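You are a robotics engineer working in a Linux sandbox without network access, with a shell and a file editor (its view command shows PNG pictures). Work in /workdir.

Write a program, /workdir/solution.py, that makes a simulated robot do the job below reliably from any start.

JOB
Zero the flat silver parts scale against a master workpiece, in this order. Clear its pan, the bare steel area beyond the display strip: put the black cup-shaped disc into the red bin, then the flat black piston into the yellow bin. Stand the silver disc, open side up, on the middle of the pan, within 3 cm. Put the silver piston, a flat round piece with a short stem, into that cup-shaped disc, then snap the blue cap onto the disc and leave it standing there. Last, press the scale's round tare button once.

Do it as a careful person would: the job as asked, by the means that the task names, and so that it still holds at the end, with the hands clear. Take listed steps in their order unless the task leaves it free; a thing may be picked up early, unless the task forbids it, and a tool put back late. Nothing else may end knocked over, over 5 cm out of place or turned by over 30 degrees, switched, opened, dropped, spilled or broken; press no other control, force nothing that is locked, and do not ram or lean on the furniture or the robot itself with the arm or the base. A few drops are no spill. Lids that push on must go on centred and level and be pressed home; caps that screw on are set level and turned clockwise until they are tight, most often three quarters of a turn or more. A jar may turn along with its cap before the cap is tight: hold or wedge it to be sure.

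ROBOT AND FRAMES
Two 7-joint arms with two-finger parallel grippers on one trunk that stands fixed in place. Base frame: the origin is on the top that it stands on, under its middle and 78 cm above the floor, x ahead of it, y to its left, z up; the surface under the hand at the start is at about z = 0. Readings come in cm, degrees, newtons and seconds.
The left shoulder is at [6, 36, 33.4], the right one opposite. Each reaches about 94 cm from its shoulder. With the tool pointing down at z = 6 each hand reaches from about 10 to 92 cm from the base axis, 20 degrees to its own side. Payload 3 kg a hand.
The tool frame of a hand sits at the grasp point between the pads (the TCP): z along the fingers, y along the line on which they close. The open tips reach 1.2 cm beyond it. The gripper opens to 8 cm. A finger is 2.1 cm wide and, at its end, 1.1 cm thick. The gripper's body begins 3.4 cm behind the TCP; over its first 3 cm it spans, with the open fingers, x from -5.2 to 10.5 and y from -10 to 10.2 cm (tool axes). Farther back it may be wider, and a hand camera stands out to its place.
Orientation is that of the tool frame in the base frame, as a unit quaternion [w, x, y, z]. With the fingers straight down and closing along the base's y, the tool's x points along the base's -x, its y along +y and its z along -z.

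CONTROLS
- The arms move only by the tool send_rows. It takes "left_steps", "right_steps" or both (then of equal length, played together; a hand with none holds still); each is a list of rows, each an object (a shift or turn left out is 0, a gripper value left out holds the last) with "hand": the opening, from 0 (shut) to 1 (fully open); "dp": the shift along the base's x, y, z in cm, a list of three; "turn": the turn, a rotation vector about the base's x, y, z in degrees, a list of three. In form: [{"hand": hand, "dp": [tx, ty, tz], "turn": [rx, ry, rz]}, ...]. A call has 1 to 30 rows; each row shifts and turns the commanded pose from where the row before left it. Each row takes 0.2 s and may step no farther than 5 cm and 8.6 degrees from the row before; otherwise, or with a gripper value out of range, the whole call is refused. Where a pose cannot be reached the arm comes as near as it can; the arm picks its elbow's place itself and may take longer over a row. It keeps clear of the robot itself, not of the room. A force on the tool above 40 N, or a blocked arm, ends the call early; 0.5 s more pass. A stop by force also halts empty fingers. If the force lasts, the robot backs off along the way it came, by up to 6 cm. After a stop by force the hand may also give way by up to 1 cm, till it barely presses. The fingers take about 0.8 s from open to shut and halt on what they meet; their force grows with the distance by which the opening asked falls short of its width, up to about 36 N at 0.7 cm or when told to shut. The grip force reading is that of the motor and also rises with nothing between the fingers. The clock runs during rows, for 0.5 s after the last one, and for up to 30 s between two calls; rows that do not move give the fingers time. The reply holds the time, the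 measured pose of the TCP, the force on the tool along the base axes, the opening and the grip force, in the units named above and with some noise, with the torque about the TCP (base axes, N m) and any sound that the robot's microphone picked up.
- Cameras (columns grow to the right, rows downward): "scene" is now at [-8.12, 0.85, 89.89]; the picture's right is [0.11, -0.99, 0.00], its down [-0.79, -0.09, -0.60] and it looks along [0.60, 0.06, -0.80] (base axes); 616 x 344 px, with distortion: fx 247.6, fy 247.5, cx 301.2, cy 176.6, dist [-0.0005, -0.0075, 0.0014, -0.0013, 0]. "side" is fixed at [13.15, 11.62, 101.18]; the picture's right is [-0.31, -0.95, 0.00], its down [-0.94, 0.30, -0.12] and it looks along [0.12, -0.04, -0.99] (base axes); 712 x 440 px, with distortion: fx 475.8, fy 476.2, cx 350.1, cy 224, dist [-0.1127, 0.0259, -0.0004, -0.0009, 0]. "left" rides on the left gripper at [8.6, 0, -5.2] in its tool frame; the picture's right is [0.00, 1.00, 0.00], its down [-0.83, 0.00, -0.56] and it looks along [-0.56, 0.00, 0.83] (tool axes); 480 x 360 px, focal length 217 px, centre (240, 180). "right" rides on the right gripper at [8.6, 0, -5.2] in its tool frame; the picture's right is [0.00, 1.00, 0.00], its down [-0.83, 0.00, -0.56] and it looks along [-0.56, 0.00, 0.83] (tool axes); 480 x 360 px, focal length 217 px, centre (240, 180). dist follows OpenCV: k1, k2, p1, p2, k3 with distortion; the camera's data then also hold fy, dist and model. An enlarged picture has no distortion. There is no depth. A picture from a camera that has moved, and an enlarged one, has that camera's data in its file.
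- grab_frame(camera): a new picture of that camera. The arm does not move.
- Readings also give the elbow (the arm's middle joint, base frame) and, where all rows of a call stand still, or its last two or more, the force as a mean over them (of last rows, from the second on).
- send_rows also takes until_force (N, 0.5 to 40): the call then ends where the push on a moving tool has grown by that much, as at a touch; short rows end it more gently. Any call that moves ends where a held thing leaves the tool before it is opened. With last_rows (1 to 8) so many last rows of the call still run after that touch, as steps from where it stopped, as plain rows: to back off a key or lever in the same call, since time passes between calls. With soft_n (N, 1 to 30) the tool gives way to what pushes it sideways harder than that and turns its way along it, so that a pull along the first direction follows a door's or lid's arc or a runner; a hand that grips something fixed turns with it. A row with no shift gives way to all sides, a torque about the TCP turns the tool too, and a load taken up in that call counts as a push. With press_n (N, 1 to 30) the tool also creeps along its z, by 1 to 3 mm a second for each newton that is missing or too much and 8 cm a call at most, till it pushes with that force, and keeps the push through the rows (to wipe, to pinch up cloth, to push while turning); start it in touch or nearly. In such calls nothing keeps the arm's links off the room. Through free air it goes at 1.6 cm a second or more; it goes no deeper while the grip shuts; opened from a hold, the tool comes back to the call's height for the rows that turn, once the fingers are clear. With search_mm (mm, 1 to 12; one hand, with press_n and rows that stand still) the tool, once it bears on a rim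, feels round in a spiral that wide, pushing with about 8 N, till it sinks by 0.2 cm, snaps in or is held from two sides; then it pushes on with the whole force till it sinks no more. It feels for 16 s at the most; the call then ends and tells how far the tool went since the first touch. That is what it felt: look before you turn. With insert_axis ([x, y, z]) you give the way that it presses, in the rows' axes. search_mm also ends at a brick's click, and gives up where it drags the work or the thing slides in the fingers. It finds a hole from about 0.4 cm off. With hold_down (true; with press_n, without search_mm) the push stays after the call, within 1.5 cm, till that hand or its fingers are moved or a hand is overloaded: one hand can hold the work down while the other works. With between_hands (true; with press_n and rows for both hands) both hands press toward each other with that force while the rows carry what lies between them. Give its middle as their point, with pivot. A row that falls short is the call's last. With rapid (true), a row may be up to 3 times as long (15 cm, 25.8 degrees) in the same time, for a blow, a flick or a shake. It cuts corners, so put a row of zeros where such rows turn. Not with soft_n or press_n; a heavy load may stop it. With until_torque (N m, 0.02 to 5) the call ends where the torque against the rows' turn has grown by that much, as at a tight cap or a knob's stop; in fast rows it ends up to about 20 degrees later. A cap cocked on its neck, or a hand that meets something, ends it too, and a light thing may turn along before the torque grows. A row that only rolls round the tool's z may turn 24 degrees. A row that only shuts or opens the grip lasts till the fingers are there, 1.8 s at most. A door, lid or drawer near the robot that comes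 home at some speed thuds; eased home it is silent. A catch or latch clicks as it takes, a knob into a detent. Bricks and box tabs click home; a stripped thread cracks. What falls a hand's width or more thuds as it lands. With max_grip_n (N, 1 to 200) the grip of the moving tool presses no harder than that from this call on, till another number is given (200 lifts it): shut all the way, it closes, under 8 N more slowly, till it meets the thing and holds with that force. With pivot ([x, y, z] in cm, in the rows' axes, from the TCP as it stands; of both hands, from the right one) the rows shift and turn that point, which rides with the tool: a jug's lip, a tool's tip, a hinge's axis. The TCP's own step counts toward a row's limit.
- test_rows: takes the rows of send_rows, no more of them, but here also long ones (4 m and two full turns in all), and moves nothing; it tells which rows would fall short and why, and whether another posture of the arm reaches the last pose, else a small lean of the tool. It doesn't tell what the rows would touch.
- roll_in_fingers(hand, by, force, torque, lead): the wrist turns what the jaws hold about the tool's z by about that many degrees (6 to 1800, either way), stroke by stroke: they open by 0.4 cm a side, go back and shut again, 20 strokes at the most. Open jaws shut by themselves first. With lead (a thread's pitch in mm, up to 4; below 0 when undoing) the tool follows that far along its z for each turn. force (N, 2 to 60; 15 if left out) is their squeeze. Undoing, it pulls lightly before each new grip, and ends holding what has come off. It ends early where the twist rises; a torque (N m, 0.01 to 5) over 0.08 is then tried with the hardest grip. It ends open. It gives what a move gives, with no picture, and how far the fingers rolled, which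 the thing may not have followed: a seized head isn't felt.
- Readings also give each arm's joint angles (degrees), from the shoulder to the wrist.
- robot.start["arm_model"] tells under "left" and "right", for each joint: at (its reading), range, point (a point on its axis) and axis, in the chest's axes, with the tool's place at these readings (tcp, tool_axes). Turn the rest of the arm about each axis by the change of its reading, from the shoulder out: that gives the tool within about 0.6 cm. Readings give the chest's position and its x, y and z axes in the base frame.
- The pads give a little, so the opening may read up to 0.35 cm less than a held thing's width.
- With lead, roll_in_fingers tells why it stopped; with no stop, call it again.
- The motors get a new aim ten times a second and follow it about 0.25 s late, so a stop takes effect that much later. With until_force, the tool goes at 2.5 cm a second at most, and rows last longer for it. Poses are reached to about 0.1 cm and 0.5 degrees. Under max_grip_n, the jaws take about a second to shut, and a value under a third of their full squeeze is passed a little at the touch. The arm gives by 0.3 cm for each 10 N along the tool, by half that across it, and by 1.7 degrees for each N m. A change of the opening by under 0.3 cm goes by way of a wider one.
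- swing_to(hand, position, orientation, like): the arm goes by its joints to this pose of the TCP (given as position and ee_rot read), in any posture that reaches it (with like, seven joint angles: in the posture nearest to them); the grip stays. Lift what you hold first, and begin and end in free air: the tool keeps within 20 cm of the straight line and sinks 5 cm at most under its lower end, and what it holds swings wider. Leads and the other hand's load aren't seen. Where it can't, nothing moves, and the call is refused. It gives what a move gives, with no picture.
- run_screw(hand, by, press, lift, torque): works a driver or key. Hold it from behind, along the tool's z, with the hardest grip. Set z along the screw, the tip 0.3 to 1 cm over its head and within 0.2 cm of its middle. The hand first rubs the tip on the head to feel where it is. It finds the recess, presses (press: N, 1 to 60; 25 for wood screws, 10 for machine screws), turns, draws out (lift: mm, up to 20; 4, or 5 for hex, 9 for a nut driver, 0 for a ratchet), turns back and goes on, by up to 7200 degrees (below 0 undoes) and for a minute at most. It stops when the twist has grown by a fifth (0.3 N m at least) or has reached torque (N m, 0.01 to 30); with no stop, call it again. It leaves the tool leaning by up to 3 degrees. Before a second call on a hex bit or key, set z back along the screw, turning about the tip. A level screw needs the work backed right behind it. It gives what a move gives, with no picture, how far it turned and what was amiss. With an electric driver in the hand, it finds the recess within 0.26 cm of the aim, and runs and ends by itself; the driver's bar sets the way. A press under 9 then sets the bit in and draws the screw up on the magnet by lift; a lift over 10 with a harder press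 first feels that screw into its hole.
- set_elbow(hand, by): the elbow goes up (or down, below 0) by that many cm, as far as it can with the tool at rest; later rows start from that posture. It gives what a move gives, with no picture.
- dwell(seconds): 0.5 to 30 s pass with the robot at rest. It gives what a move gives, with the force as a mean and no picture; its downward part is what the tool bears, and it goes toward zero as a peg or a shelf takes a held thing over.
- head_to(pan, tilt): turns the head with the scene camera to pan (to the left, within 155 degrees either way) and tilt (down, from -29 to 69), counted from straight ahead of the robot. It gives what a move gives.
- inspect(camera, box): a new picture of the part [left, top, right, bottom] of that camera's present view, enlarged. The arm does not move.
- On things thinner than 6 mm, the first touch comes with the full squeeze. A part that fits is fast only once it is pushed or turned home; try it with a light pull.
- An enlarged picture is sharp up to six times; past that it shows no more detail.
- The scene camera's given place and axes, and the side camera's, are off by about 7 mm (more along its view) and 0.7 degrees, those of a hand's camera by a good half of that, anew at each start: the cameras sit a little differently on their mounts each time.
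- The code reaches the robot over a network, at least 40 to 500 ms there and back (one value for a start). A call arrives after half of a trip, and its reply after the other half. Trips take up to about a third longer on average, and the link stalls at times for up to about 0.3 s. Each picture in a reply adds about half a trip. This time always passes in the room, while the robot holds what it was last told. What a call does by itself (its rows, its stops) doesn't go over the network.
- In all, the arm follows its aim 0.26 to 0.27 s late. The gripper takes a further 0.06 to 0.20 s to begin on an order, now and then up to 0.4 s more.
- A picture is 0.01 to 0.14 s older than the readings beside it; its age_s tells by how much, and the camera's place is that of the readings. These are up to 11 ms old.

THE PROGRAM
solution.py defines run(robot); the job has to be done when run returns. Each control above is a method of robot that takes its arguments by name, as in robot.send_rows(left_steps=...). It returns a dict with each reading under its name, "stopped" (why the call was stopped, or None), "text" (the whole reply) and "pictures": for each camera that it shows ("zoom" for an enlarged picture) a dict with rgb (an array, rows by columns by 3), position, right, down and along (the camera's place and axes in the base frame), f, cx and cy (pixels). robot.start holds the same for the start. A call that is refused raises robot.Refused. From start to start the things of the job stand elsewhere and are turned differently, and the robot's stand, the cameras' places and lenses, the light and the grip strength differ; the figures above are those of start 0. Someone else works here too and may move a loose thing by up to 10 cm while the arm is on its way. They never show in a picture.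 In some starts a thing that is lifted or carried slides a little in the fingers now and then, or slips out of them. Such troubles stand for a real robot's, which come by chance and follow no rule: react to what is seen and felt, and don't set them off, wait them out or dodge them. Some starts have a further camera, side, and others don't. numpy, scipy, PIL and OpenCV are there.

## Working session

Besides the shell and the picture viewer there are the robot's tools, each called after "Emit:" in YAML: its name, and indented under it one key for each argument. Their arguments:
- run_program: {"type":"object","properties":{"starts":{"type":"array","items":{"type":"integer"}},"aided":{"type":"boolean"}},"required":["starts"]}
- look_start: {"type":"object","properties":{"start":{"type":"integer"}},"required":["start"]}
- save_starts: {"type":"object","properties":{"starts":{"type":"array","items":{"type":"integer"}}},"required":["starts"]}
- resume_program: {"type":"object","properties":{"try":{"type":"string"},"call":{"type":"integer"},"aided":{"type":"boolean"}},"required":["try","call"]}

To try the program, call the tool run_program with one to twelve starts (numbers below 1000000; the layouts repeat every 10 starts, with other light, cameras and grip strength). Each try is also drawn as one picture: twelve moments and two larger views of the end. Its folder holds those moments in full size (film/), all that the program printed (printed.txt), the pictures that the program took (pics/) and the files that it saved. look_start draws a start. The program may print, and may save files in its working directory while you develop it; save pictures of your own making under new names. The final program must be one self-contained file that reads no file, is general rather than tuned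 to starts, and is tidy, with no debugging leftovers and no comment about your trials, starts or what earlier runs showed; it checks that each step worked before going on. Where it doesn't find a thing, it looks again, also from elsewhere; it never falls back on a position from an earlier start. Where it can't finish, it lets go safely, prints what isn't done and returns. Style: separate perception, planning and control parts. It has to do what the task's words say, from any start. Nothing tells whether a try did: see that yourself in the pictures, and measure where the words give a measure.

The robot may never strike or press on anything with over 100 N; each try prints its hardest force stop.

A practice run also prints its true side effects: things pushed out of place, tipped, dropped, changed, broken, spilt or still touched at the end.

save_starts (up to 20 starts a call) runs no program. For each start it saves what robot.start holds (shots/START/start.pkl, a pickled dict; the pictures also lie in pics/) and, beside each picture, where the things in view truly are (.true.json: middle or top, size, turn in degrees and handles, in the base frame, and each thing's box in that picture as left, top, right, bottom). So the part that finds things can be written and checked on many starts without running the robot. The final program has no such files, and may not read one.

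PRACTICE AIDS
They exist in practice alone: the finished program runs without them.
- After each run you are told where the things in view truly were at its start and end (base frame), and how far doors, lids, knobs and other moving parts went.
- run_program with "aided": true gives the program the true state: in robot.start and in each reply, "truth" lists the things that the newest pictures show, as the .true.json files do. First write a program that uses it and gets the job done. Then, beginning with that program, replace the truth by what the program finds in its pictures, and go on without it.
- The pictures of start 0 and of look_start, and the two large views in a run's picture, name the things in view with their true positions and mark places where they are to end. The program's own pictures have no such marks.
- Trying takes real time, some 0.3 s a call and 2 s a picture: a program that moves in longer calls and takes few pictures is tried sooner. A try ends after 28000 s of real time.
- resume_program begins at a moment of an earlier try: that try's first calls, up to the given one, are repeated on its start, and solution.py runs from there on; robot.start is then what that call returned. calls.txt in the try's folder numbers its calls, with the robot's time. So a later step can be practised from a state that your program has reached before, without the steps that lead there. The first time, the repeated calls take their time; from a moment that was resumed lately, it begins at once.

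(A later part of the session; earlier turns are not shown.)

Emit:
run_program:
  starts: [123,124,125,126,127,128,129,130,131,132,138,142]

```text
start 123: the program ran to its end; ended at 374 s after 174 calls; force stops 0; side effects: none; picture: runs/056_start123/film.png
truly, at the start (base frame, cm): disc middle [25.1, 2.6, 2.9], turned -81.0 degrees; rejects bin middle [26.4, 27.0, 2.5], turned -171.0 degrees; piston middle [23.5, 10.1, 2.6], turned 99.0 degrees; pistons bin middle [40.6, -28.5, 2.5], turned 78.0 degrees; disc middle [17.5, 17.0, 1.3], turned 0.0 degrees; parts scale pan top [20.8, 6.1, 1.8], turned -90.0 degrees; piston middle [36.9, 4.2, 0.8], turned -70.0 degrees; parts scale tare button middle [12.8, 0.9, 1.9], slid to -0.0 (shut 0.0, open 0.2); emergency stop middle [39.0, 44.9, 8.1], slid to 0.0 (shut 0.0, open 0.8); conveyor stop button middle [33.2, 44.9, 6.0], slid to -0.0 (shut 0.0, open 0.4); conveyor start button middle [33.2, 48.8, 6.0], slid to -0.0 (shut 0.0, open 0.4); disc middle [46.4, 16.1, 16.1], turned 0.0 degrees; belt speed dial middle [34.1, 53.5, 6.4], turned to 0.0 degrees (shut -45.0, open 45.0); main switch middle [39.6, 60.3, 6.4], turned to 90.0 degrees (shut 0.0, open 90.0); pallet plate middle [49.5, 9.8, 13.0], turned 0.0 degrees; destination switch middle [34.3, 60.3, 6.4], turned to -45.0 degrees (shut -45.0, open 45.0)
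truly, at the end (base frame, cm): disc middle [26.7, 27.4, 1.4], turned -41.0 degrees; rejects bin middle [26.4, 27.0, 2.5], turned -171.0 degrees; piston middle [40.9, -29.1, 1.1], turned 49.0 degrees; pistons bin middle [40.6, -28.5, 2.5], turned 78.0 degrees; disc middle [20.7, 6.5, 3.1], turned -3.0 degrees; parts scale pan top [20.8, 6.1, 1.8], turned -90.0 degrees; piston middle [20.7, 6.4, 3.1], turned -67.0 degrees; parts scale tare button middle [12.8, 0.9, 1.9], slid to -0.0 (shut 0.0, open 0.2); pallet gate middle [37.1, 70.0, 13.5], slid to 0.0 (shut 0.0, open 2.4); destination switch middle [34.3, 60.3, 6.4], turned to -45.0 degrees (shut -45.0, open 45.0); belt speed dial middle [34.1, 53.5, 6.4], turned to 0.0 degrees (shut -45.0, open 45.0); main switch middle [39.6, 60.3, 6.4], turned to 90.0 degrees (shut 0.0, open 90.0); emergency stop middle [39.0, 44.9, 8.1], slid to 0.0 (shut 0.0, open 0.8); conveyor start button middle [33.2, 48.8, 6.0], slid to -0.0 (shut 0.0, open 0.4); conveyor stop button middle [33.2, 44.9, 6.0], slid to -0.0 (shut 0.0, open 0.4); press lever middle [33.5, 95.5, 32.0], turned to -0.0 degrees (shut 0.0, open 90.0)
truly, parts that move: parts scale tare button slides from 0 (shut) to 2 (open) mm: -0 at the start, -0 to -0 on the way, -0 at the end; emergency stop slides from 0 (shut) to 8 (open) mm: 0 at the start, 0 to 0 on the way, 0 at the end; conveyor stop button slides from 0 (shut) to 4 (open) mm: -0 at the start, -0 to -0 on the way, -0 at the end; conveyor start button slides from 0 (shut) to 4 (open) mm: -0 at the start, -0 to -0 on the way, -0 at the end; belt speed dial turns from -45 (shut) to 45 (open) degrees: 0 at the start, 0 to 0 on the way, 0 at the end; main switch turns from 0 (shut) to 90 (open) degrees: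 90 at the start, 90 to 90 on the way, 90 at the end; destination switch turns from -45 (shut) to 45 (open) degrees: -45 at the start, -45 to -45 on the way, -45 at the end; pallet gate slides from 0 (shut) to 24 (open) mm: 0 at the start, 0 to 0 on the way, 0 at the end
Done.

start 124: the program ran to its end; ended at 346 s after 174 calls; force stops 0; side effects: none; picture: runs/056_start124/film.png
truly, at the start (base frame, cm): disc middle [21.8, 0.5, 2.9], turned -160.0 degrees; rejects bin middle [32.3, 23.0, 2.5], turned -165.0 degrees; piston middle [18.1, 7.2, 2.6], turned 32.0 degrees; pistons bin middle [38.4, -29.0, 2.5], turned -23.0 degrees; disc middle [16.5, 18.2, 1.3], turned -55.0 degrees; parts scale pan top [23.3, 5.5, 1.8], turned -90.0 degrees; piston middle [35.9, 7.1, 0.8], turned -166.0 degrees; parts scale tare button middle [15.3, 0.3, 1.9], slid to -0.0 (shut 0.0, open 0.2); emergency stop middle [39.0, 39.9, 8.1], slid to 0.0 (shut 0.0, open 0.8); disc middle [46.4, 11.1, 16.1], turned 0.0 degrees; conveyor stop button middle [33.2, 39.9, 6.0], slid to -0.0 (shut 0.0, open 0.4); conveyor start button middle [33.2, 43.8, 6.0], slid to -0.0 (shut 0.0, open 0.4); main switch middle [39.6, 55.3, 6.4], turned to 90.0 degrees (shut 0.0, open 90.0); pallet plate middle [49.5, 4.8, 13.0], turned 0.0 degrees; belt speed dial middle [34.1, 48.5, 6.4], turned to 0.0 degrees (shut -45.0, open 45.0); destination switch middle [34.3, 55.3, 6.4], turned to -45.0 degrees (shut -45.0, open 45.0)
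truly, at the end (base frame, cm): disc middle [32.7, 23.4, 1.4], turned -149.0 degrees; rejects bin middle [32.3, 23.0, 2.5], turned -165.0 degrees; piston middle [37.9, -28.6, 1.1], turned 0.0 degrees; pistons bin middle [38.4, -29.0, 2.5], turned -23.0 degrees; disc middle [22.8, 5.5, 3.1], turned -59.0 degrees; parts scale pan top [23.3, 5.5, 1.8], turned -90.0 degrees; piston middle [22.9, 5.5, 3.1], turned -156.0 degrees; parts scale tare button middle [15.3, 0.3, 1.9], slid to -0.0 (shut 0.0, open 0.2); pallet gate middle [37.1, 65.0, 13.5], slid to 0.0 (shut 0.0, open 2.4); press lever middle [33.5, 90.5, 32.0], turned to -0.0 degrees (shut 0.0, open 90.0); destination switch middle [34.3, 55.3, 6.4], turned to -45.0 degrees (shut -45.0, open 45.0); main switch middle [39.6, 55.3, 6.4], turned to 90.0 degrees (shut 0.0, open 90.0); belt speed dial middle [34.1, 48.5, 6.4], turned to 0.0 degrees (shut -45.0, open 45.0); emergency stop middle [39.0, 39.9, 8.1], slid to 0.0 (shut 0.0, open 0.8); conveyor start button middle [33.2, 43.8, 6.0], slid to -0.0 (shut 0.0, open 0.4); conveyor stop button middle [33.2, 39.9, 6.0], slid to -0.0 (shut 0.0, open 0.4)
truly, parts that move: parts scale tare button slides from 0 (shut) to 2 (open) mm: -0 at the start, -0 to -0 on the way, -0 at the end; emergency stop slides from 0 (shut) to 8 (open) mm: 0 at the start, 0 to 0 on the way, 0 at the end; conveyor stop button slides from 0 (shut) to 4 (open) mm: -0 at the start, -0 to -0 on the way, -0 at the end; conveyor start button slides from 0 (shut) to 4 (open) mm: -0 at the start, -0 to -0 on the way, -0 at the end; main switch turns from 0 (shut) to 90 (open) degrees: 90 at the start, 90 to 90 on the way, 90 at the end; belt speed dial turns from -45 (shut) to 45 (open)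 degrees: 0 at the start, 0 to 0 on the way, 0 at the end; destination switch turns from -45 (shut) to 45 (open) degrees: -45 at the start, -45 to -45 on the way, -45 at the end; pallet gate slides from 0 (shut) to 24 (open) mm: 0 at the start, 0 to 0 on the way, 0 at the end
Done.

start 125: the program ran to its end; ended at 408 s after 203 calls; force stops 0; side effects: none; picture: runs/056_start125/film.png
truly, at the start (base frame, cm): disc middle [31.8, -8.2, 2.9], turned 38.0 degrees; rejects bin middle [29.0, 24.2, 2.5], turned -152.0 degrees; piston middle [26.2, 0.4, 2.6], turned -75.0 degrees; pistons bin middle [37.3, -34.8, 2.5], turned -7.0 degrees; disc middle [13.9, 10.1, 1.3], turned 53.0 degrees; parts scale pan top [28.3, -2.8, 1.8], turned -90.0 degrees; piston middle [39.3, 8.5, 0.8], turned 19.0 degrees; parts scale tare button middle [20.3, -8.0, 1.9], slid to -0.0 (shut 0.0, open 0.2); disc middle [51.4, 11.1, 16.1], turned 0.0 degrees; pallet plate middle [54.5, 4.8, 13.0], turned 0.0 degrees; emergency stop middle [44.0, 39.9, 8.1], slid to 0.0 (shut 0.0, open 0.8); conveyor stop button middle [38.2, 39.9, 6.0], slid to -0.0 (shut 0.0, open 0.4); conveyor start button middle [38.2, 43.8, 6.0], slid to -0.0 (shut 0.0, open 0.4); cap middle [37.0, -14.9, 0.4], turned 0.0 degrees; belt speed dial middle [39.1, 48.5, 6.4], turned to 0.0 degrees (shut -45.0, open 45.0)
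truly, at the end (base frame, cm): disc middle [28.7, 24.5, 1.4], turned 85.0 degrees; rejects bin middle [29.0, 24.2, 2.5], turned -152.0 degrees; piston middle [39.0, -35.5, 1.1], turned -105.0 degrees; pistons bin middle [37.3, -34.8, 2.5], turned -7.0 degrees; disc middle [28.1, -3.1, 3.1], turned 57.0 degrees; parts scale pan top [28.3, -2.8, 1.8], turned -90.0 degrees; piston middle [28.2, -3.0, 3.1], turned 27.0 degrees; parts scale tare button middle [20.3, -8.0, 1.9], slid to -0.0 (shut 0.0, open 0.2); pallet gate middle [42.1, 65.0, 13.5], slid to 0.0 (shut 0.0, open 2.4); destination switch middle [39.3, 55.3, 6.4], turned to -45.0 degrees (shut -45.0, open 45.0); belt speed dial middle [39.1, 48.5, 6.4], turned to 0.0 degrees (shut -45.0, open 45.0); main switch middle [44.6, 55.3, 6.4], turned to 90.0 degrees (shut 0.0, open 90.0); conveyor start button middle [38.2, 43.8, 6.0], slid to -0.0 (shut 0.0, open 0.4); emergency stop middle [44.0, 39.9, 8.1], slid to 0.0 (shut 0.0, open 0.8); conveyor stop button middle [38.2, 39.9, 6.0], slid to -0.0 (shut 0.0, open 0.4); disc tray middle [21.5, 55.0, 0.8], turned 0.0 degrees
truly, parts that move: parts scale tare button slides from 0 (shut) to 2 (open) mm: -0 at the start, -0 to -0 on the way, -0 at the end; emergency stop slides from 0 (shut) to 8 (open) mm: 0 at the start, 0 to 0 on the way, 0 at the end; conveyor stop button slides from 0 (shut) to 4 (open) mm: -0 at the start, -0 to -0 on the way, -0 at the end; conveyor start button slides from 0 (shut) to 4 (open) mm: -0 at the start, -0 to -0 on the way, -0 at the end; belt speed dial turns from -45 (shut) to 45 (open) degrees: 0 at the start, 0 to 0 on the way, 0 at the end; pallet gate slides from 0 (shut) to 24 (open) mm: 0 at the start, 0 to 0 on the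 way, 0 at the end; destination switch turns from -45 (shut) to 45 (open) degrees: -45 at the start, -45 to -45 on the way, -45 at the end; main switch turns from 0 (shut) to 90 (open) degrees: 90 at the start, 90 to 90 on the way, 90 at the end
Done.

start 126: the program ran to its end; ended at 370 s after 199 calls; force stops 0; side effects: none; picture: runs/056_start126/film.png
truly, at the start (base frame, cm): disc middle [26.9, 1.2, 2.9], turned -35.0 degrees; rejects bin middle [38.2, 29.2, 2.5], turned -23.0 degrees; piston middle [35.4, 6.0, 2.6], turned 106.0 degrees; pistons bin middle [41.5, -18.4, 2.5], turned 107.0 degrees; disc middle [19.7, 17.7, 1.3], turned -88.0 degrees; parts scale pan top [31.8, 6.1, 1.8], turned -90.0 degrees; piston middle [40.5, 10.0, 0.8], turned 0.0 degrees; parts scale tare button middle [23.8, 0.9, 1.9], slid to -0.0 (shut 0.0, open 0.2); emergency stop middle [39.0, 44.9, 8.1], slid to 0.0 (shut 0.0, open 0.8); disc middle [46.4, 16.1, 16.1], turned 0.0 degrees; conveyor stop button middle [33.2, 44.9, 6.0], slid to -0.0 (shut 0.0, open 0.4); conveyor start button middle [33.2, 48.8, 6.0], slid to -0.0 (shut 0.0, open 0.4); belt speed dial middle [34.1, 53.5, 6.4], turned to 0.0 degrees (shut -45.0, open 45.0); main switch middle [39.6, 60.3, 6.4], turned to 90.0 degrees (shut 0.0, open 90.0); pallet plate middle [49.5, 9.8, 13.0], turned 0.0 degrees; destination switch middle [34.3, 60.3, 6.4], turned to -45.0 degrees (shut -45.0, open 45.0)
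truly, at the end (base frame, cm): disc middle [37.7, 28.9, 1.4], turned -14.0 degrees; rejects bin middle [38.2, 29.2, 2.5], turned -23.0 degrees; piston middle [41.6, -18.6, 1.1], turned 86.0 degrees; pistons bin middle [41.5, -18.4, 2.5], turned 107.0 degrees; disc middle [31.5, 5.8, 3.1], turned -135.0 degrees; parts scale pan top [31.8, 6.1, 1.8], turned -90.0 degrees; piston middle [31.5, 5.8, 3.1], turned 9.0 degrees; parts scale tare button middle [23.7, 0.9, 1.9], slid to -0.0 (shut 0.0, open 0.2); pallet gate middle [37.1, 70.0, 13.5], slid to 0.0 (shut 0.0, open 2.4); destination switch middle [34.3, 60.3, 6.4], turned to -45.0 degrees (shut -45.0, open 45.0); belt speed dial middle [34.1, 53.5, 6.4], turned to 0.0 degrees (shut -45.0, open 45.0); main switch middle [39.6, 60.3, 6.4], turned to 90.0 degrees (shut 0.0, open 90.0); emergency stop middle [39.0, 44.9, 8.1], slid to 0.0 (shut 0.0, open 0.8); conveyor start button middle [33.2, 48.8, 6.0], slid to -0.0 (shut 0.0, open 0.4); conveyor stop button middle [33.2, 44.9, 6.0], slid to -0.0 (shut 0.0, open 0.4); press lever middle [33.5, 95.5, 32.0], turned to -0.0 degrees (shut 0.0, open 90.0)
truly, parts that move: parts scale tare button slides from 0 (shut) to 2 (open) mm: -0 at the start, -0 to -0 on the way, -0 at the end; emergency stop slides from 0 (shut) to 8 (open) mm: 0 at the start, 0 to 0 on the way, 0 at the end; conveyor stop button slides from 0 (shut) to 4 (open) mm: -0 at the start, -0 to -0 on the way, -0 at the end; conveyor start button slides from 0 (shut) to 4 (open) mm: -0 at the start, -0 to -0 on the way, -0 at the end; belt speed dial turns from -45 (shut) to 45 (open) degrees: 0 at the start, 0 to 0 on the way, 0 at the end; main switch turns from 0 (shut) to 90 (open) degrees: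 90 at the start, 90 to 90 on the way, 90 at the end; destination switch turns from -45 (shut) to 45 (open) degrees: -45 at the start, -45 to -45 on the way, -45 at the end; pallet gate slides from 0 (shut) to 24 (open) mm: 0 at the start, 0 to 0 on the way, 0 at the end
Setback: the black piston was no longer under the fingers.
Done.

start 127: the program ran to its end; ended at 307 s after 175 calls; force stops 0; side effects: none; picture: runs/056_start127/film.png
truly, at the start (base frame, cm): disc middle [40.8, 1.3, 2.9], turned -11.0 degrees; rejects bin middle [38.3, 28.0, 2.5], turned 21.0 degrees; piston middle [37.0, 6.8, 2.6], turned -168.0 degrees; pistons bin middle [47.9, -24.4, 2.5], turned 166.0 degrees; disc middle [34.9, 14.4, 1.3], turned 76.0 degrees; parts scale pan top [36.7, 1.1, 1.8], turned -90.0 degrees; piston middle [47.3, 9.6, 0.8], turned 2.0 degrees; parts scale tare button middle [28.7, -4.1, 1.9], slid to -0.0 (shut 0.0, open 0.2); emergency stop middle [49.0, 39.9, 8.1], slid to 0.0 (shut 0.0, open 0.8); conveyor stop button middle [43.2, 39.9, 6.0], slid to -0.0 (shut 0.0, open 0.4); conveyor start button middle [43.2, 43.8, 6.0], slid to -0.0 (shut 0.0, open 0.4); disc middle [56.4, 11.1, 16.1], turned 0.0 degrees; belt speed dial middle [44.1, 48.5, 6.4], turned to 0.0 degrees (shut -45.0, open 45.0); pallet plate middle [59.5, 4.8, 13.0], turned 0.0 degrees; main switch middle [49.6, 55.3, 6.4], turned to 90.0 degrees (shut 0.0, open 90.0); destination switch middle [44.3, 55.3, 6.4], turned to -45.0 degrees (shut -45.0, open 45.0)
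truly, at the end (base frame, cm): disc middle [37.8, 27.6, 1.4], turned 9.0 degrees; rejects bin middle [38.2, 28.0, 2.5], turned 21.0 degrees; piston middle [47.6, -24.3, 1.1], turned -169.0 degrees; pistons bin middle [47.9, -24.4, 2.5], turned 166.0 degrees; disc middle [37.0, 1.4, 3.1], turned 78.0 degrees; parts scale pan top [36.7, 1.1, 1.8], turned -90.0 degrees; piston middle [37.0, 1.4, 3.1], turned 3.0 degrees; parts scale tare button middle [28.7, -4.1, 1.9], slid to -0.0 (shut 0.0, open 0.2); pallet gate middle [47.1, 65.0, 13.5], slid to 0.0 (shut 0.0, open 2.4); press lever middle [43.5, 90.5, 32.0], turned to -0.0 degrees (shut 0.0, open 90.0); destination switch middle [44.3, 55.3, 6.4], turned to -45.0 degrees (shut -45.0, open 45.0); belt speed dial middle [44.1, 48.5, 6.4], turned to 0.0 degrees (shut -45.0, open 45.0); main switch middle [49.6, 55.3, 6.4], turned to 90.0 degrees (shut 0.0, open 90.0); conveyor start button middle [43.2, 43.8, 6.0], slid to -0.0 (shut 0.0, open 0.4); emergency stop middle [49.0, 39.9, 8.1], slid to 0.0 (shut 0.0, open 0.8); conveyor stop button middle [43.2, 39.9, 6.0], slid to -0.0 (shut 0.0, open 0.4)
truly, parts that move: parts scale tare button slides from 0 (shut) to 2 (open) mm: -0 at the start, -0 to -0 on the way, -0 at the end; emergency stop slides from 0 (shut) to 8 (open) mm: 0 at the start, 0 to 0 on the way, 0 at the end; conveyor stop button slides from 0 (shut) to 4 (open) mm: -0 at the start, -0 to -0 on the way, -0 at the end; conveyor start button slides from 0 (shut) to 4 (open) mm: -0 at the start, -0 to -0 on the way, -0 at the end; belt speed dial turns from -45 (shut) to 45 (open) degrees: 0 at the start, 0 to 0 on the way, 0 at the end; main switch turns from 0 (shut) to 90 (open) degrees: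 90 at the start, 90 to 90 on the way, 90 at the end; destination switch turns from -45 (shut) to 45 (open) degrees: -45 at the start, -45 to -45 on the way, -45 at the end; pallet gate slides from 0 (shut) to 24 (open) mm: 0 at the start, 0 to 0 on the way, 0 at the end
Done.

start 128: the program ran to its end; ended at 486 s after 208 calls; force stops 0; side effects: none; picture: runs/056_start128/film.png
truly, at the start (base frame, cm): disc middle [22.1, -13.1, 2.9], turned 97.0 degrees; rejects bin middle [23.7, 18.7, 2.5], turned -157.0 degrees; piston middle [23.3, -4.4, 2.6], turned 0.0 degrees; pistons bin middle [27.2, -35.9, 2.5], turned -140.0 degrees; disc middle [14.9, 6.4, 1.3], turned 97.0 degrees; parts scale pan top [23.3, -7.9, 1.8], turned -90.0 degrees; piston middle [39.8, 0.6, 0.8], turned 28.0 degrees; parts scale tare button middle [15.3, -13.1, 1.9], slid to -0.0 (shut 0.0, open 0.2); disc middle [46.4, 11.1, 16.1], turned 0.0 degrees; pallet plate middle [49.5, 4.8, 13.0], turned 0.0 degrees; cap middle [32.0, -20.0, 0.4], turned 0.0 degrees
truly, at the end (base frame, cm): disc middle [23.5, 18.6, 1.4], turned 129.0 degrees; rejects bin middle [23.7, 18.7, 2.5], turned -157.0 degrees; piston middle [28.4, -34.9, 1.1], turned -18.0 degrees; pistons bin middle [27.1, -35.9, 2.5], turned -140.0 degrees; disc middle [23.3, -7.4, 3.1], turned 90.0 degrees; parts scale pan top [23.3, -7.9, 1.8], turned -90.0 degrees; piston middle [23.3, -7.4, 3.1], turned 30.0 degrees; parts scale tare button middle [15.3, -13.1, 1.9], slid to -0.0 (shut 0.0, open 0.2); pallet gate middle [37.1, 65.0, 13.5], slid to 0.0 (shut 0.0, open 2.4); press lever middle [33.5, 90.5, 32.0], turned to -0.0 degrees (shut 0.0, open 90.0); destination switch middle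 [34.3, 55.3, 6.4], turned to -45.0 degrees (shut -45.0, open 45.0); main switch middle [39.6, 55.3, 6.4], turned to 90.0 degrees (shut 0.0, open 90.0); belt speed dial middle [34.1, 48.5, 6.4], turned to 0.0 degrees (shut -45.0, open 45.0); emergency stop middle [39.0, 39.9, 8.1], slid to 0.0 (shut 0.0, open 0.8); conveyor start button middle [33.2, 43.8, 6.0], slid to -0.0 (shut 0.0, open 0.4); conveyor stop button middle [33.2, 39.9, 6.0], slid to -0.0 (shut 0.0, open 0.4)
truly, parts that move: parts scale tare button slides from 0 (shut) to 2 (open) mm: -0 at the start, -0 to -0 on the way, -0 at the end; press lever turns from 0 (shut) to 90 (open) degrees: -0 at the start, -0 to -0 on the way, -0 at the end; destination switch turns from -45 (shut) to 45 (open) degrees: -45 at the start, -45 to -45 on the way, -45 at the end; main switch turns from 0 (shut) to 90 (open) degrees: 90 at the start, 90 to 90 on the way, 90 at the end; belt speed dial turns from -45 (shut) to 45 (open) degrees: 0 at the start, 0 to 0 on the way, 0 at the end; emergency stop slides from 0 (shut) to 8 (open) mm: 0 at the start, 0 to 0 on the way, 0 at the end; conveyor start button slides from 0 (shut) to 4 (open) mm: -0 at the start, -0 to -0 on the way, -0 at the end; conveyor stop button slides from 0 (shut) to 4 (open) mm: -0 at the start, -0 to -0 on the way, -0 at the end
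Done.

start 129: the program ran to its end; ended at 402 s after 208 calls; force stops 0; side effects: none; picture: runs/056_start129/film.png
truly, at the start (base frame, cm): disc middle [30.7, -10.6, 2.9], turned 72.0 degrees; rejects bin middle [32.4, 23.5, 2.5], turned 101.0 degrees; piston middle [29.7, -3.0, 2.6], turned 47.0 degrees; pistons bin middle [37.8, -38.9, 2.5], turned -180.0 degrees; disc middle [29.2, 9.7, 1.3], turned -141.0 degrees; parts scale pan top [28.3, -7.9, 1.8], turned -90.0 degrees; piston middle [44.6, 0.3, 0.8], turned -21.0 degrees; parts scale tare button middle [20.3, -13.1, 1.9], slid to -0.0 (shut 0.0, open 0.2); disc middle [51.4, 6.1, 16.1], turned 0.0 degrees; pallet plate middle [54.5, -0.2, 13.0], turned 0.0 degrees; emergency stop middle [44.0, 34.9, 8.1], slid to 0.0 (shut 0.0, open 0.8); cap middle [37.0, -19.9, 0.4], turned 0.0 degrees; conveyor stop button middle [38.2, 34.9, 6.0], slid to -0.0 (shut 0.0, open 0.4); conveyor start button middle [38.2, 38.8, 6.0], slid to -0.0 (shut 0.0, open 0.4)
truly, at the end (base frame, cm): disc middle [32.0, 23.4, 1.4], turned 52.0 degrees; rejects bin middle [32.4, 23.5, 2.5], turned 101.0 degrees; piston middle [39.9, -38.7, 1.1], turned -4.0 degrees; pistons bin middle [37.8, -38.9, 2.5], turned -180.0 degrees; disc middle [28.7, -7.6, 3.1], turned -148.0 degrees; parts scale pan top [28.3, -7.9, 1.8], turned -90.0 degrees; piston middle [28.7, -7.6, 3.1], turned -57.0 degrees; parts scale tare button middle [20.3, -13.1, 1.9], slid to -0.0 (shut 0.0, open 0.2); pallet gate middle [42.1, 60.0, 13.5], slid to 0.0 (shut 0.0, open 2.4); destination switch middle [39.3, 50.3, 6.4], turned to -45.0 degrees (shut -45.0, open 45.0); main switch middle [44.6, 50.3, 6.4], turned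 to 90.0 degrees (shut 0.0, open 90.0); belt speed dial middle [39.1, 43.5, 6.4], turned to 0.0 degrees (shut -45.0, open 45.0); conveyor start button middle [38.2, 38.8, 6.0], slid to -0.0 (shut 0.0, open 0.4); emergency stop middle [44.0, 34.9, 8.1], slid to 0.0 (shut 0.0, open 0.8); measure button middle [28.6, 71.0, 2.7], slid to -0.0 (shut 0.0, open 0.4); conveyor stop button middle [38.2, 34.9, 6.0], slid to -0.0 (shut 0.0, open 0.4)
truly, parts that move: parts scale tare button slides from 0 (shut) to 2 (open) mm: -0 at the start, -0 to -0 on the way, -0 at the end; emergency stop slides from 0 (shut) to 8 (open) mm: 0 at the start, 0 to 0 on the way, 0 at the end; conveyor stop button slides from 0 (shut) to 4 (open) mm: -0 at the start, -0 to -0 on the way, -0 at the end; conveyor start button slides from 0 (shut) to 4 (open) mm: -0 at the start, -0 to -0 on the way, -0 at the end; pallet gate slides from 0 (shut) to 24 (open) mm: 0 at the start, 0 to 0 on the way, 0 at the end; destination switch turns from -45 (shut) to 45 (open) degrees: -45 at the start, -45 to -45 on the way, -45 at the end; main switch turns from 0 (shut) to 90 (open) degrees: 90 at the start, 90 to 90 on the way, 90 at the end; belt speed dial turns from -45 (shut) to 45 (open) degrees: 0 at the start, 0 to 0 on the way, 0 at the end
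Done.

start 130: the program ran to its end; ended at 297 s after 174 calls; force stops 0; side effects: none; picture: runs/056_start130/film.png
truly, at the start (base frame, cm): disc middle [30.8, 6.7, 2.9], turned -151.0 degrees; rejects bin middle [39.5, 31.0, 2.5], turned -84.0 degrees; piston middle [36.3, 13.3, 2.6], turned -117.0 degrees; pistons bin middle [49.5, -13.6, 2.5], turned 88.0 degrees; disc middle [25.3, 22.3, 1.3], turned 169.0 degrees; parts scale pan top [33.3, 10.2, 1.8], turned -90.0 degrees; piston middle [48.0, 10.4, 0.8], turned -123.0 degrees; parts scale tare button middle [25.3, 5.0, 1.9], slid to -0.0 (shut 0.0, open 0.2); pallet plate middle [59.5, 9.8, 13.0], turned 0.0 degrees; disc middle [56.4, 16.1, 16.1], turned 0.0 degrees; emergency stop middle [49.0, 44.9, 8.1], slid to 0.0 (shut 0.0, open 0.8); conveyor stop button middle [43.2, 44.9, 6.0], slid to -0.0 (shut 0.0, open 0.4); conveyor start button middle [43.2, 48.8, 6.0], slid to -0.0 (shut 0.0, open 0.4); belt speed dial middle [44.1, 53.5, 6.4], turned to 0.0 degrees (shut -45.0, open 45.0); cap middle [42.0, -1.8, 0.4], turned 0.0 degrees; destination switch middle [44.3, 60.3, 6.4], turned to -45.0 degrees (shut -45.0, open 45.0)
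truly, at the end (base frame, cm): disc middle [38.5, 31.8, 1.4], turned 174.0 degrees; rejects bin middle [39.5, 31.0, 2.5], turned -84.0 degrees; piston middle [48.8, -13.9, 1.1], turned -146.0 degrees; pistons bin middle [49.5, -13.6, 2.5], turned 88.0 degrees; disc middle [33.4, 10.4, 3.1], turned -180.0 degrees; parts scale pan top [33.3, 10.2, 1.8], turned -90.0 degrees; piston middle [33.4, 10.4, 3.1], turned -120.0 degrees; parts scale tare button middle [25.3, 5.0, 1.9], slid to -0.0 (shut 0.0, open 0.2); pallet gate middle [47.1, 70.0, 13.5], slid to 0.0 (shut 0.0, open 2.4); belt speed dial middle [44.1, 53.5, 6.4], turned to 0.0 degrees (shut -45.0, open 45.0); destination switch middle [44.3, 60.3, 6.4], turned to -45.0 degrees (shut -45.0, open 45.0); conveyor start button middle [43.2, 48.8, 6.0], slid to -0.0 (shut 0.0, open 0.4); main switch middle [49.6, 60.3, 6.4], turned to 90.0 degrees (shut 0.0, open 90.0); emergency stop middle [49.0, 44.9, 8.1], slid to 0.0 (shut 0.0, open 0.8); conveyor stop button middle [43.2, 44.9, 6.0], slid to -0.0 (shut 0.0, open 0.4); press lever middle [43.5, 95.5, 32.0], turned to -0.0 degrees (shut 0.0, open 90.0)
truly, parts that move: parts scale tare button slides from 0 (shut) to 2 (open) mm: -0 at the start, -0 to -0 on the way, -0 at the end; emergency stop slides from 0 (shut) to 8 (open) mm: 0 at the start, 0 to 0 on the way, 0 at the end; conveyor stop button slides from 0 (shut) to 4 (open) mm: -0 at the start, -0 to -0 on the way, -0 at the end; conveyor start button slides from 0 (shut) to 4 (open) mm: -0 at the start, -0 to -0 on the way, -0 at the end; belt speed dial turns from -45 (shut) to 45 (open) degrees: 0 at the start, 0 to 0 on the way, 0 at the end; destination switch turns from -45 (shut) to 45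 (open) degrees: -45 at the start, -45 to -45 on the way, -45 at the end; pallet gate slides from 0 (shut) to 24 (open) mm: 0 at the start, 0 to 0 on the way, 0 at the end; main switch turns from 0 (shut) to 90 (open) degrees: 90 at the start, 90 to 90 on the way, 90 at the end
Done.

start 131: the program ran to its end; ended at 452 s after 207 calls; force stops 0; side effects: none; picture: runs/056_start131/film.png
truly, at the start (base frame, cm): disc middle [26.0, -6.3, 2.9], turned 133.0 degrees; rejects bin middle [30.3, 30.7, 2.5], turned 11.0 degrees; piston middle [30.8, 4.4, 2.6], turned 67.0 degrees; pistons bin middle [35.9, -24.0, 2.5], turned -4.0 degrees; disc middle [24.5, 16.5, 1.3], turned -167.0 degrees; parts scale pan top [28.3, -0.5, 1.8], turned -90.0 degrees; piston middle [39.4, 4.1, 0.8], turned -43.0 degrees; parts scale tare button middle [20.3, -5.7, 1.9], slid to -0.0 (shut 0.0, open 0.2); disc middle [51.4, 16.1, 16.1], turned 0.0 degrees; pallet plate middle [54.5, 9.8, 13.0], turned 0.0 degrees; emergency stop middle [44.0, 44.9, 8.1], slid to 0.0 (shut 0.0, open 0.8); conveyor stop button middle [38.2, 44.9, 6.0], slid to -0.0 (shut 0.0, open 0.4); conveyor start button middle [38.2, 48.8, 6.0], slid to -0.0 (shut 0.0, open 0.4); belt speed dial middle [39.1, 53.5, 6.4], turned to 0.0 degrees (shut -45.0, open 45.0); cap middle [37.0, -12.5, 0.4], turned 0.0 degrees; parts scale middle [26.5, -0.5, 0.9], turned -90.0 degrees
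truly, at the end (base frame, cm): disc middle [30.0, 30.4, 1.4], turned 172.0 degrees; rejects bin middle [30.3, 30.7, 2.5], turned 12.0 degrees; piston middle [35.8, -24.0, 1.1], turned 57.0 degrees; pistons bin middle [35.9, -24.0, 2.5], turned -4.0 degrees; disc middle [28.3, -0.6, 3.1], turned -161.0 degrees; parts scale pan top [28.3, -0.5, 1.8], turned -90.0 degrees; piston middle [28.3, -0.6, 3.1], turned -41.0 degrees; parts scale tare button middle [20.3, -5.7, 1.9], slid to -0.0 (shut 0.0, open 0.2); pallet gate middle [42.1, 70.0, 13.5], slid to 0.0 (shut 0.0, open 2.4); belt speed dial middle [39.1, 53.5, 6.4], turned to 0.0 degrees (shut -45.0, open 45.0); destination switch middle [39.3, 60.3, 6.4], turned to -45.0 degrees (shut -45.0, open 45.0); conveyor start button middle [38.2, 48.8, 6.0], slid to -0.0 (shut 0.0, open 0.4); main switch middle [44.6, 60.3, 6.4], turned to 90.0 degrees (shut 0.0, open 90.0); emergency stop middle [44.0, 44.9, 8.1], slid to 0.0 (shut 0.0, open 0.8); conveyor stop button middle [38.2, 44.9, 6.0], slid to -0.0 (shut 0.0, open 0.4); press lever middle [38.5, 95.5, 32.0], turned to -0.0 degrees (shut 0.0, open 90.0)
truly, parts that move: parts scale tare button slides from 0 (shut) to 2 (open) mm: -0 at the start, -0 to -0 on the way, -0 at the end; emergency stop slides from 0 (shut) to 8 (open) mm: 0 at the start, 0 to 0 on the way, 0 at the end; conveyor stop button slides from 0 (shut) to 4 (open) mm: -0 at the start, -0 to -0 on the way, -0 at the end; conveyor start button slides from 0 (shut) to 4 (open) mm: -0 at the start, -0 to -0 on the way, -0 at the end; belt speed dial turns from -45 (shut) to 45 (open) degrees: 0 at the start, 0 to 0 on the way, 0 at the end; pallet gate slides from 0 (shut) to 24 (open) mm: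 0 at the start, 0 to 0 on the way, 0 at the end; destination switch turns from -45 (shut) to 45 (open) degrees: -45 at the start, -45 to -45 on the way, -45 at the end; main switch turns from 0 (shut) to 90 (open) degrees: 90 at the start, 90 to 90 on the way, 90 at the end
Done.

start 132: the program ran to its end; ended at 357 s after 206 calls; force stops 0; side effects: none; picture: runs/056_start132/film.png
truly, at the start (base frame, cm): disc middle [26.4, -9.1, 2.9], turned 82.0 degrees; rejects bin middle [28.5, 18.9, 2.5], turned -75.0 degrees; piston middle [24.3, -2.6, 2.6], turned -93.0 degrees; pistons bin middle [39.5, -29.2, 2.5], turned 172.0 degrees; disc middle [15.5, 9.5, 1.3], turned 166.0 degrees; parts scale pan top [23.3, -4.8, 1.8], turned -90.0 degrees; piston middle [35.5, -1.4, 0.8], turned -10.0 degrees; parts scale tare button middle [15.3, -10.0, 1.9], slid to -0.0 (shut 0.0, open 0.2); disc middle [46.4, 11.1, 16.1], turned 0.0 degrees; pallet plate middle [49.5, 4.8, 13.0], turned 0.0 degrees; cap middle [32.0, -16.8, 0.4], turned 0.0 degrees; emergency stop middle [39.0, 39.9, 8.1], slid to 0.0 (shut 0.0, open 0.8); conveyor stop button middle [33.2, 39.9, 6.0], slid to -0.0 (shut 0.0, open 0.4); parts scale middle [21.5, -4.8, 0.9], turned -90.0 degrees
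truly, at the end (base frame, cm): disc middle [28.5, 19.2, 1.4], turned 70.0 degrees; rejects bin middle [28.5, 18.9, 2.5], turned -75.0 degrees; piston middle [39.3, -29.4, 1.1], turned -94.0 degrees; pistons bin middle [39.5, -29.2, 2.5], turned 172.0 degrees; disc middle [23.5, -4.9, 3.1], turned 157.0 degrees; parts scale pan top [23.3, -4.8, 1.8], turned -90.0 degrees; piston middle [23.5, -5.0, 3.1], turned 37.0 degrees; parts scale tare button middle [15.3, -10.0, 1.9], slid to -0.0 (shut 0.0, open 0.2); pallet gate middle [37.1, 65.0, 13.5], slid to 0.0 (shut 0.0, open 2.4); destination switch middle [34.3, 55.3, 6.4], turned to -45.0 degrees (shut -45.0, open 45.0); main switch middle [39.6, 55.3, 6.4], turned to 90.0 degrees (shut 0.0, open 90.0); belt speed dial middle [34.1, 48.5, 6.4], turned to 0.0 degrees (shut -45.0, open 45.0); emergency stop middle [39.0, 39.9, 8.1], slid to 0.0 (shut 0.0, open 0.8); conveyor start button middle [33.2, 43.8, 6.0], slid to -0.0 (shut 0.0, open 0.4); conveyor stop button middle [33.2, 39.9, 6.0], slid to -0.0 (shut 0.0, open 0.4); measure button middle [23.6, 76.0, 2.7], slid to -0.0 (shut 0.0, open 0.4)
truly, parts that move: parts scale tare button slides from 0 (shut) to 2 (open) mm: -0 at the start, -0 to -0 on the way, -0 at the end; emergency stop slides from 0 (shut) to 8 (open) mm: 0 at the start, 0 to 0 on the way, 0 at the end; conveyor stop button slides from 0 (shut) to 4 (open) mm: -0 at the start, -0 to -0 on the way, -0 at the end; pallet gate slides from 0 (shut) to 24 (open) mm: 0 at the start, 0 to 0 on the way, 0 at the end; destination switch turns from -45 (shut) to 45 (open) degrees: -45 at the start, -45 to -45 on the way, -45 at the end; main switch turns from 0 (shut) to 90 (open) degrees: 90 at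 the start, 90 to 90 on the way, 90 at the end; belt speed dial turns from -45 (shut) to 45 (open) degrees: 0 at the start, 0 to 0 on the way, 0 at the end; conveyor start button slides from 0 (shut) to 4 (open) mm: -0 at the start, -0 to -0 on the way, -0 at the end
Done.

start 138: the program ran to its end; ended at 489 s after 288 calls; force stops 0; side effects: none; picture: runs/056_start138/film.png
truly, at the start (base frame, cm): disc middle [22.1, -13.1, 2.9], turned 97.0 degrees; rejects bin middle [23.7, 18.7, 2.5], turned -157.0 degrees; piston middle [23.3, -4.4, 2.6], turned 0.0 degrees; pistons bin middle [27.2, -35.9, 2.5], turned -140.0 degrees; disc middle [14.9, 6.4, 1.3], turned 97.0 degrees; parts scale pan top [23.3, -7.9, 1.8], turned -90.0 degrees; piston middle [39.8, 0.6, 0.8], turned 28.0 degrees; parts scale tare button middle [15.3, -13.1, 1.9], slid to -0.0 (shut 0.0, open 0.2); disc middle [46.4, 11.1, 16.1], turned 0.0 degrees; pallet plate middle [49.5, 4.8, 13.0], turned 0.0 degrees; cap middle [32.0, -20.0, 0.4], turned 0.0 degrees
truly, at the end (base frame, cm): disc middle [23.2, 18.0, 1.4], turned 143.0 degrees; rejects bin middle [23.7, 18.7, 2.5], turned -157.0 degrees; piston middle [26.8, -35.8, 1.1], turned -69.0 degrees; pistons bin middle [27.2, -35.9, 2.5], turned -140.0 degrees; disc middle [23.4, -7.9, 3.1], turned 105.0 degrees; parts scale pan top [23.3, -7.9, 1.8], turned -90.0 degrees; piston middle [23.4, -8.0, 3.1], turned 16.0 degrees; parts scale tare button middle [15.3, -13.1, 1.9], slid to -0.0 (shut 0.0, open 0.2); pallet gate middle [37.1, 65.0, 13.5], slid to 0.0 (shut 0.0, open 2.4); destination switch middle [34.3, 55.3, 6.4], turned to -45.0 degrees (shut -45.0, open 45.0); main switch middle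 [39.6, 55.3, 6.4], turned to 90.0 degrees (shut 0.0, open 90.0); belt speed dial middle [34.1, 48.5, 6.4], turned to 0.0 degrees (shut -45.0, open 45.0); emergency stop middle [39.0, 39.9, 8.1], slid to 0.0 (shut 0.0, open 0.8); conveyor start button middle [33.2, 43.8, 6.0], slid to -0.0 (shut 0.0, open 0.4); conveyor stop button middle [33.2, 39.9, 6.0], slid to -0.0 (shut 0.0, open 0.4); measure button middle [23.6, 76.0, 2.7], slid to -0.0 (shut 0.0, open 0.4)
truly, parts that move: parts scale tare button slides from 0 (shut) to 2 (open) mm: -0 at the start, -0 to -0 on the way, -0 at the end; pallet gate slides from 0 (shut) to 24 (open) mm: 0 at the start, 0 to 0 on the way, 0 at the end; destination switch turns from -45 (shut) to 45 (open) degrees: -45 at the start, -45 to -45 on the way, -45 at the end; main switch turns from 0 (shut) to 90 (open) degrees: 90 at the start, 90 to 90 on the way, 90 at the end; belt speed dial turns from -45 (shut) to 45 (open) degrees: 0 at the start, 0 to 0 on the way, 0 at the end; emergency stop slides from 0 (shut) to 8 (open) mm: 0 at the start, 0 to 0 on the way, 0 at the end; conveyor start button slides from 0 (shut) to 4 (open) mm: -0 at the start, -0 to -0 on the way, -0 at the end; conveyor stop button slides from 0 (shut) to 4 (open) mm: -0 at the start, -0 to -0 on the way, -0 at the end
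Done.

start 142: the program ran to its end; ended at 367 s after 202 calls; force stops 0; side effects: none; picture: runs/056_start142/film.png
truly, at the start (base frame, cm): disc middle [26.4, -9.1, 2.9], turned 82.0 degrees; rejects bin middle [28.5, 18.9, 2.5], turned -75.0 degrees; piston middle [24.3, -2.6, 2.6], turned -93.0 degrees; pistons bin middle [39.5, -29.2, 2.5], turned 172.0 degrees; disc middle [15.5, 9.5, 1.3], turned 166.0 degrees; parts scale pan top [23.3, -4.8, 1.8], turned -90.0 degrees; piston middle [35.5, -1.4, 0.8], turned -10.0 degrees; parts scale tare button middle [15.3, -10.0, 1.9], slid to -0.0 (shut 0.0, open 0.2); disc middle [46.4, 11.1, 16.1], turned 0.0 degrees; pallet plate middle [49.5, 4.8, 13.0], turned 0.0 degrees; emergency stop middle [39.0, 39.9, 8.1], slid to 0.0 (shut 0.0, open 0.8); cap middle [32.0, -16.8, 0.4], turned 0.0 degrees; conveyor stop button middle [33.2, 39.9, 6.0], slid to -0.0 (shut 0.0, open 0.4); conveyor start button middle [33.2, 43.8, 6.0], slid to -0.0 (shut 0.0, open 0.4); parts scale middle [21.5, -4.8, 0.9], turned -90.0 degrees
truly, at the end (base frame, cm): disc middle [28.5, 18.4, 1.4], turned 63.0 degrees; rejects bin middle [28.5, 18.9, 2.5], turned -75.0 degrees; piston middle [41.7, -29.7, 1.1], turned -104.0 degrees; pistons bin middle [39.5, -29.2, 2.5], turned 172.0 degrees; disc middle [24.0, -4.1, 3.1], turned 158.0 degrees; parts scale pan top [23.3, -4.8, 1.8], turned -90.0 degrees; piston middle [24.0, -4.1, 3.1], turned 41.0 degrees; parts scale tare button middle [15.3, -10.0, 1.9], slid to -0.0 (shut 0.0, open 0.2); pallet gate middle [37.1, 65.0, 13.5], slid to 0.0 (shut 0.0, open 2.4); press lever middle [33.5, 90.5, 32.0], turned to -0.0 degrees (shut 0.0, open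 90.0); destination switch middle [34.3, 55.3, 6.4], turned to -45.0 degrees (shut -45.0, open 45.0); main switch middle [39.6, 55.3, 6.4], turned to 90.0 degrees (shut 0.0, open 90.0); belt speed dial middle [34.1, 48.5, 6.4], turned to 0.0 degrees (shut -45.0, open 45.0); emergency stop middle [39.0, 39.9, 8.1], slid to 0.0 (shut 0.0, open 0.8); conveyor start button middle [33.2, 43.8, 6.0], slid to -0.0 (shut 0.0, open 0.4); conveyor stop button middle [33.2, 39.9, 6.0], slid to -0.0 (shut 0.0, open 0.4)
truly, parts that move: parts scale tare button slides from 0 (shut) to 2 (open) mm: -0 at the start, -0 to -0 on the way, -0 at the end; emergency stop slides from 0 (shut) to 8 (open) mm: 0 at the start, 0 to 0 on the way, 0 at the end; conveyor stop button slides from 0 (shut) to 4 (open) mm: -0 at the start, -0 to -0 on the way, -0 at the end; conveyor start button slides from 0 (shut) to 4 (open) mm: -0 at the start, -0 to -0 on the way, -0 at the end; pallet gate slides from 0 (shut) to 24 (open) mm: 0 at the start, 0 to 0 on the way, 0 at the end; destination switch turns from -45 (shut) to 45 (open) degrees: -45 at the start, -45 to -45 on the way, -45 at the end; main switch turns from 0 (shut) to 90 (open) degrees: 90 at the start, 90 to 90 on the way, 90 at the end; belt speed dial turns from -45 (shut) to 45 (open) degrees: 0 at the start, 0 to 0 on the way, 0 at the end
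Done.
```

```bash
cd /workdir && cp -r src dev/src_056 && cat dev/summ.sh && for s in 123 124 125 126 127 128 129 130 131 132 138 142; do echo "== $s"; grep -nE "no way|entry|seated|on disc|Setback|slid|slip" runs/056_start$s/log.txt | cut -c1-170 | head -30; done
```

```text
#!/bin/bash
for d in runs/$1_*; do echo "== $d"; grep -E "^(entry|SETBACK|TEST|no way|UNWIND|poked|pressed|tare|seated|TEXT)" $d/log.txt | cut -c1-${2:-210}; done
== 123
115:entry silver piston -20 [-0.06 -0.02 -0.54] None
122:seated [-0.   -0.01  0.  ] 0.6
139:entry blue cap -10 [ 0.19  0.48 -0.25] stopped in row 21 
143:on disc blue cap [-0.26 -0.11 -0.37] 0.7 0.73
153:on disc blue cap [ 0.01  0.02 -0.35] 0.7 0.73
== 124
115:entry silver piston 20 [-0.05 -0.01 -0.7 ] None
122:seated [ 0.01  0.01 -0.  ] 0.57
139:entry blue cap 10 [-0.4   0.12 -0.3 ] stopped in row 20 
143:on disc blue cap [-0.12 -0.04 -0.3 ] 1.4 0.66
153:on disc blue cap [ 0.07  0.02 -0.34] 0.8 0.66
== 125
114:entry silver piston -20 [ 0.01  0.02 -0.51] None
121:seated [0.04 0.02 0.  ] 0.6
137:entry blue cap 10 [-0.11 -0.4  -0.3 ] stopped in row 22 
141:on disc blue cap [-0.2   0.15 -0.4 ] 0.3 0.71
151:on disc blue cap [ 0.06 -0.01 -0.38] 0.5 0.71
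== 126
141:entry silver piston -20 [-0.01  0.01 -0.51] None
149:seated [-0.03  0.   -0.  ] 0.54
168:entry blue cap 10 [-0.3  -0.36 -0.3 ] stopped in row 22 
172:on disc blue cap [-0.   -0.02 -0.35] 0.3 0.7
182:on disc blue cap [ 0.01  0.01 -0.36] 0.6 0.71
== 127
116:entry silver piston -20 [ 0.13  0.03 -0.66] None
123:seated [-0.02  0.02  0.  ] 0.58
140:entry blue cap -10 [ 0.16  0.46 -0.33] stopped in row 23 
144:on disc blue cap [-0.11 -0.01 -0.37] 0.2 0.66
154:on disc blue cap [ 0.06  0.04 -0.39] 0.5 0.7
== 128
130:entry silver piston -20 [ 0.03  0.07 -0.51] None
136:seated [-0.05  0.01  0.  ] 0.55
153:entry blue cap 10 [-0.05  0.45 -0.42] stopped in row 23 
157:on disc blue cap [ 0.01  0.14 -0.27] 0.2 0.72
167:on disc blue cap [-0.02 -0.01 -0.26] 0.4 0.7
== 129
116:entry silver piston -20 [-0.09  0.02 -0.53] None
123:seated [-0.05  0.03  0.  ] 0.62
140:entry blue cap -10 [ 0.57  0.09 -0.31] stopped in row 21 
144:on disc blue cap [-0.04  0.11 -0.39] 1.4 0.74
154:on disc blue cap [-0.04  0.02 -0.31] 0.4 0.75
== 130
115:entry silver piston -20 [-0.03  0.02 -0.52] None
123:seated [0.02 0.04 0.  ] 0.53
140:entry blue cap -10 [ 0.04  0.03 -0.31] None
144:on disc blue cap [ 0.02  0.01 -0.32] 0.4 0.69
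154:on disc blue cap [-0.02  0.14 -0.36] 0.2 0.65
== 131
128:entry silver piston 20 [ 0.01  0.1  -0.52] None
135:seated [0.05 0.01 0.  ] 0.6
152:entry blue cap 10 [-0.1  -0.44 -0.34] stopped in row 20 
156:on disc blue cap [-0.01  0.01 -0.4 ] 0.2 0.72
166:on disc blue cap [-0.03  0.   -0.35] 0.8 0.73
== 132
112:entry silver piston -20 [-0.15  0.09 -0.61] None
119:seated [-0.03 -0.05  0.  ] 0.6
148:entry blue cap -10 [ 0.2  -0.34 -0.08] stopped in row 20 
155:entry blue cap -10 [ 0.24 -0.38 -0.39] stopped in row 21 
159:on disc blue cap [-0.09  0.09 -0.33] 0.3 0.7
169:on disc blue cap [ 0.04  0.05 -0.33] 0.2 0.71
== 138
97:no way Pose(point=array([23.16, -4.31,  3.83]), yaw=(-70.03315048710938), pitch=(0.2567070300818176)) Pose(point=array([ 28.20885186, -34.63353889,   9.2299858 ]), yaw
118:no way Pose(point=array([23.16, -4.31,  3.83]), yaw=(-70.03315048710938), pitch=(0.2567070300818176)) Pose(point=array([ 28.21387189, -34.63064058,   9.2299858 ]), ya
139:no way Pose(point=array([23.16, -4.31,  3.83]), yaw=(-70.03315048710938), pitch=(0.2567070300818176)) Pose(point=array([ 28.21958045, -34.62963401,   9.2299858 ]), ya
160:no way Pose(point=array([23.16, -4.31,  3.83]), yaw=(-70.03315048710938), pitch=(0.2567070300818176)) Pose(point=array([ 28.20512586, -34.63797936,   9.2299858 ]), ya
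214:entry silver piston -20 [ 0.   -0.04 -0.54] None
221:seated [-0.07 -0.    0.  ] 0.56
238:entry blue cap -10 [ 0.05 -0.03 -0.39] None
242:on disc blue cap [-0.    0.04 -0.38] 0.1 0.74
252:on disc blue cap [ 0.1   0.   -0.36] 0.2 0.73
== 142
112:entry silver piston -20 [ 0.66  0.86 -0.69] stopped in row 30 
119:seated [-0.01 -0.05  0.  ] 0.6
136:entry blue cap 10 [-0.07 -0.38 -0.28] stopped in row 22 
140:on disc blue cap [ 0.01  0.02 -0.32] 0.8 0.76
150:on disc blue cap [ 0.01  0.06 -0.28] 0.6 0.76
```

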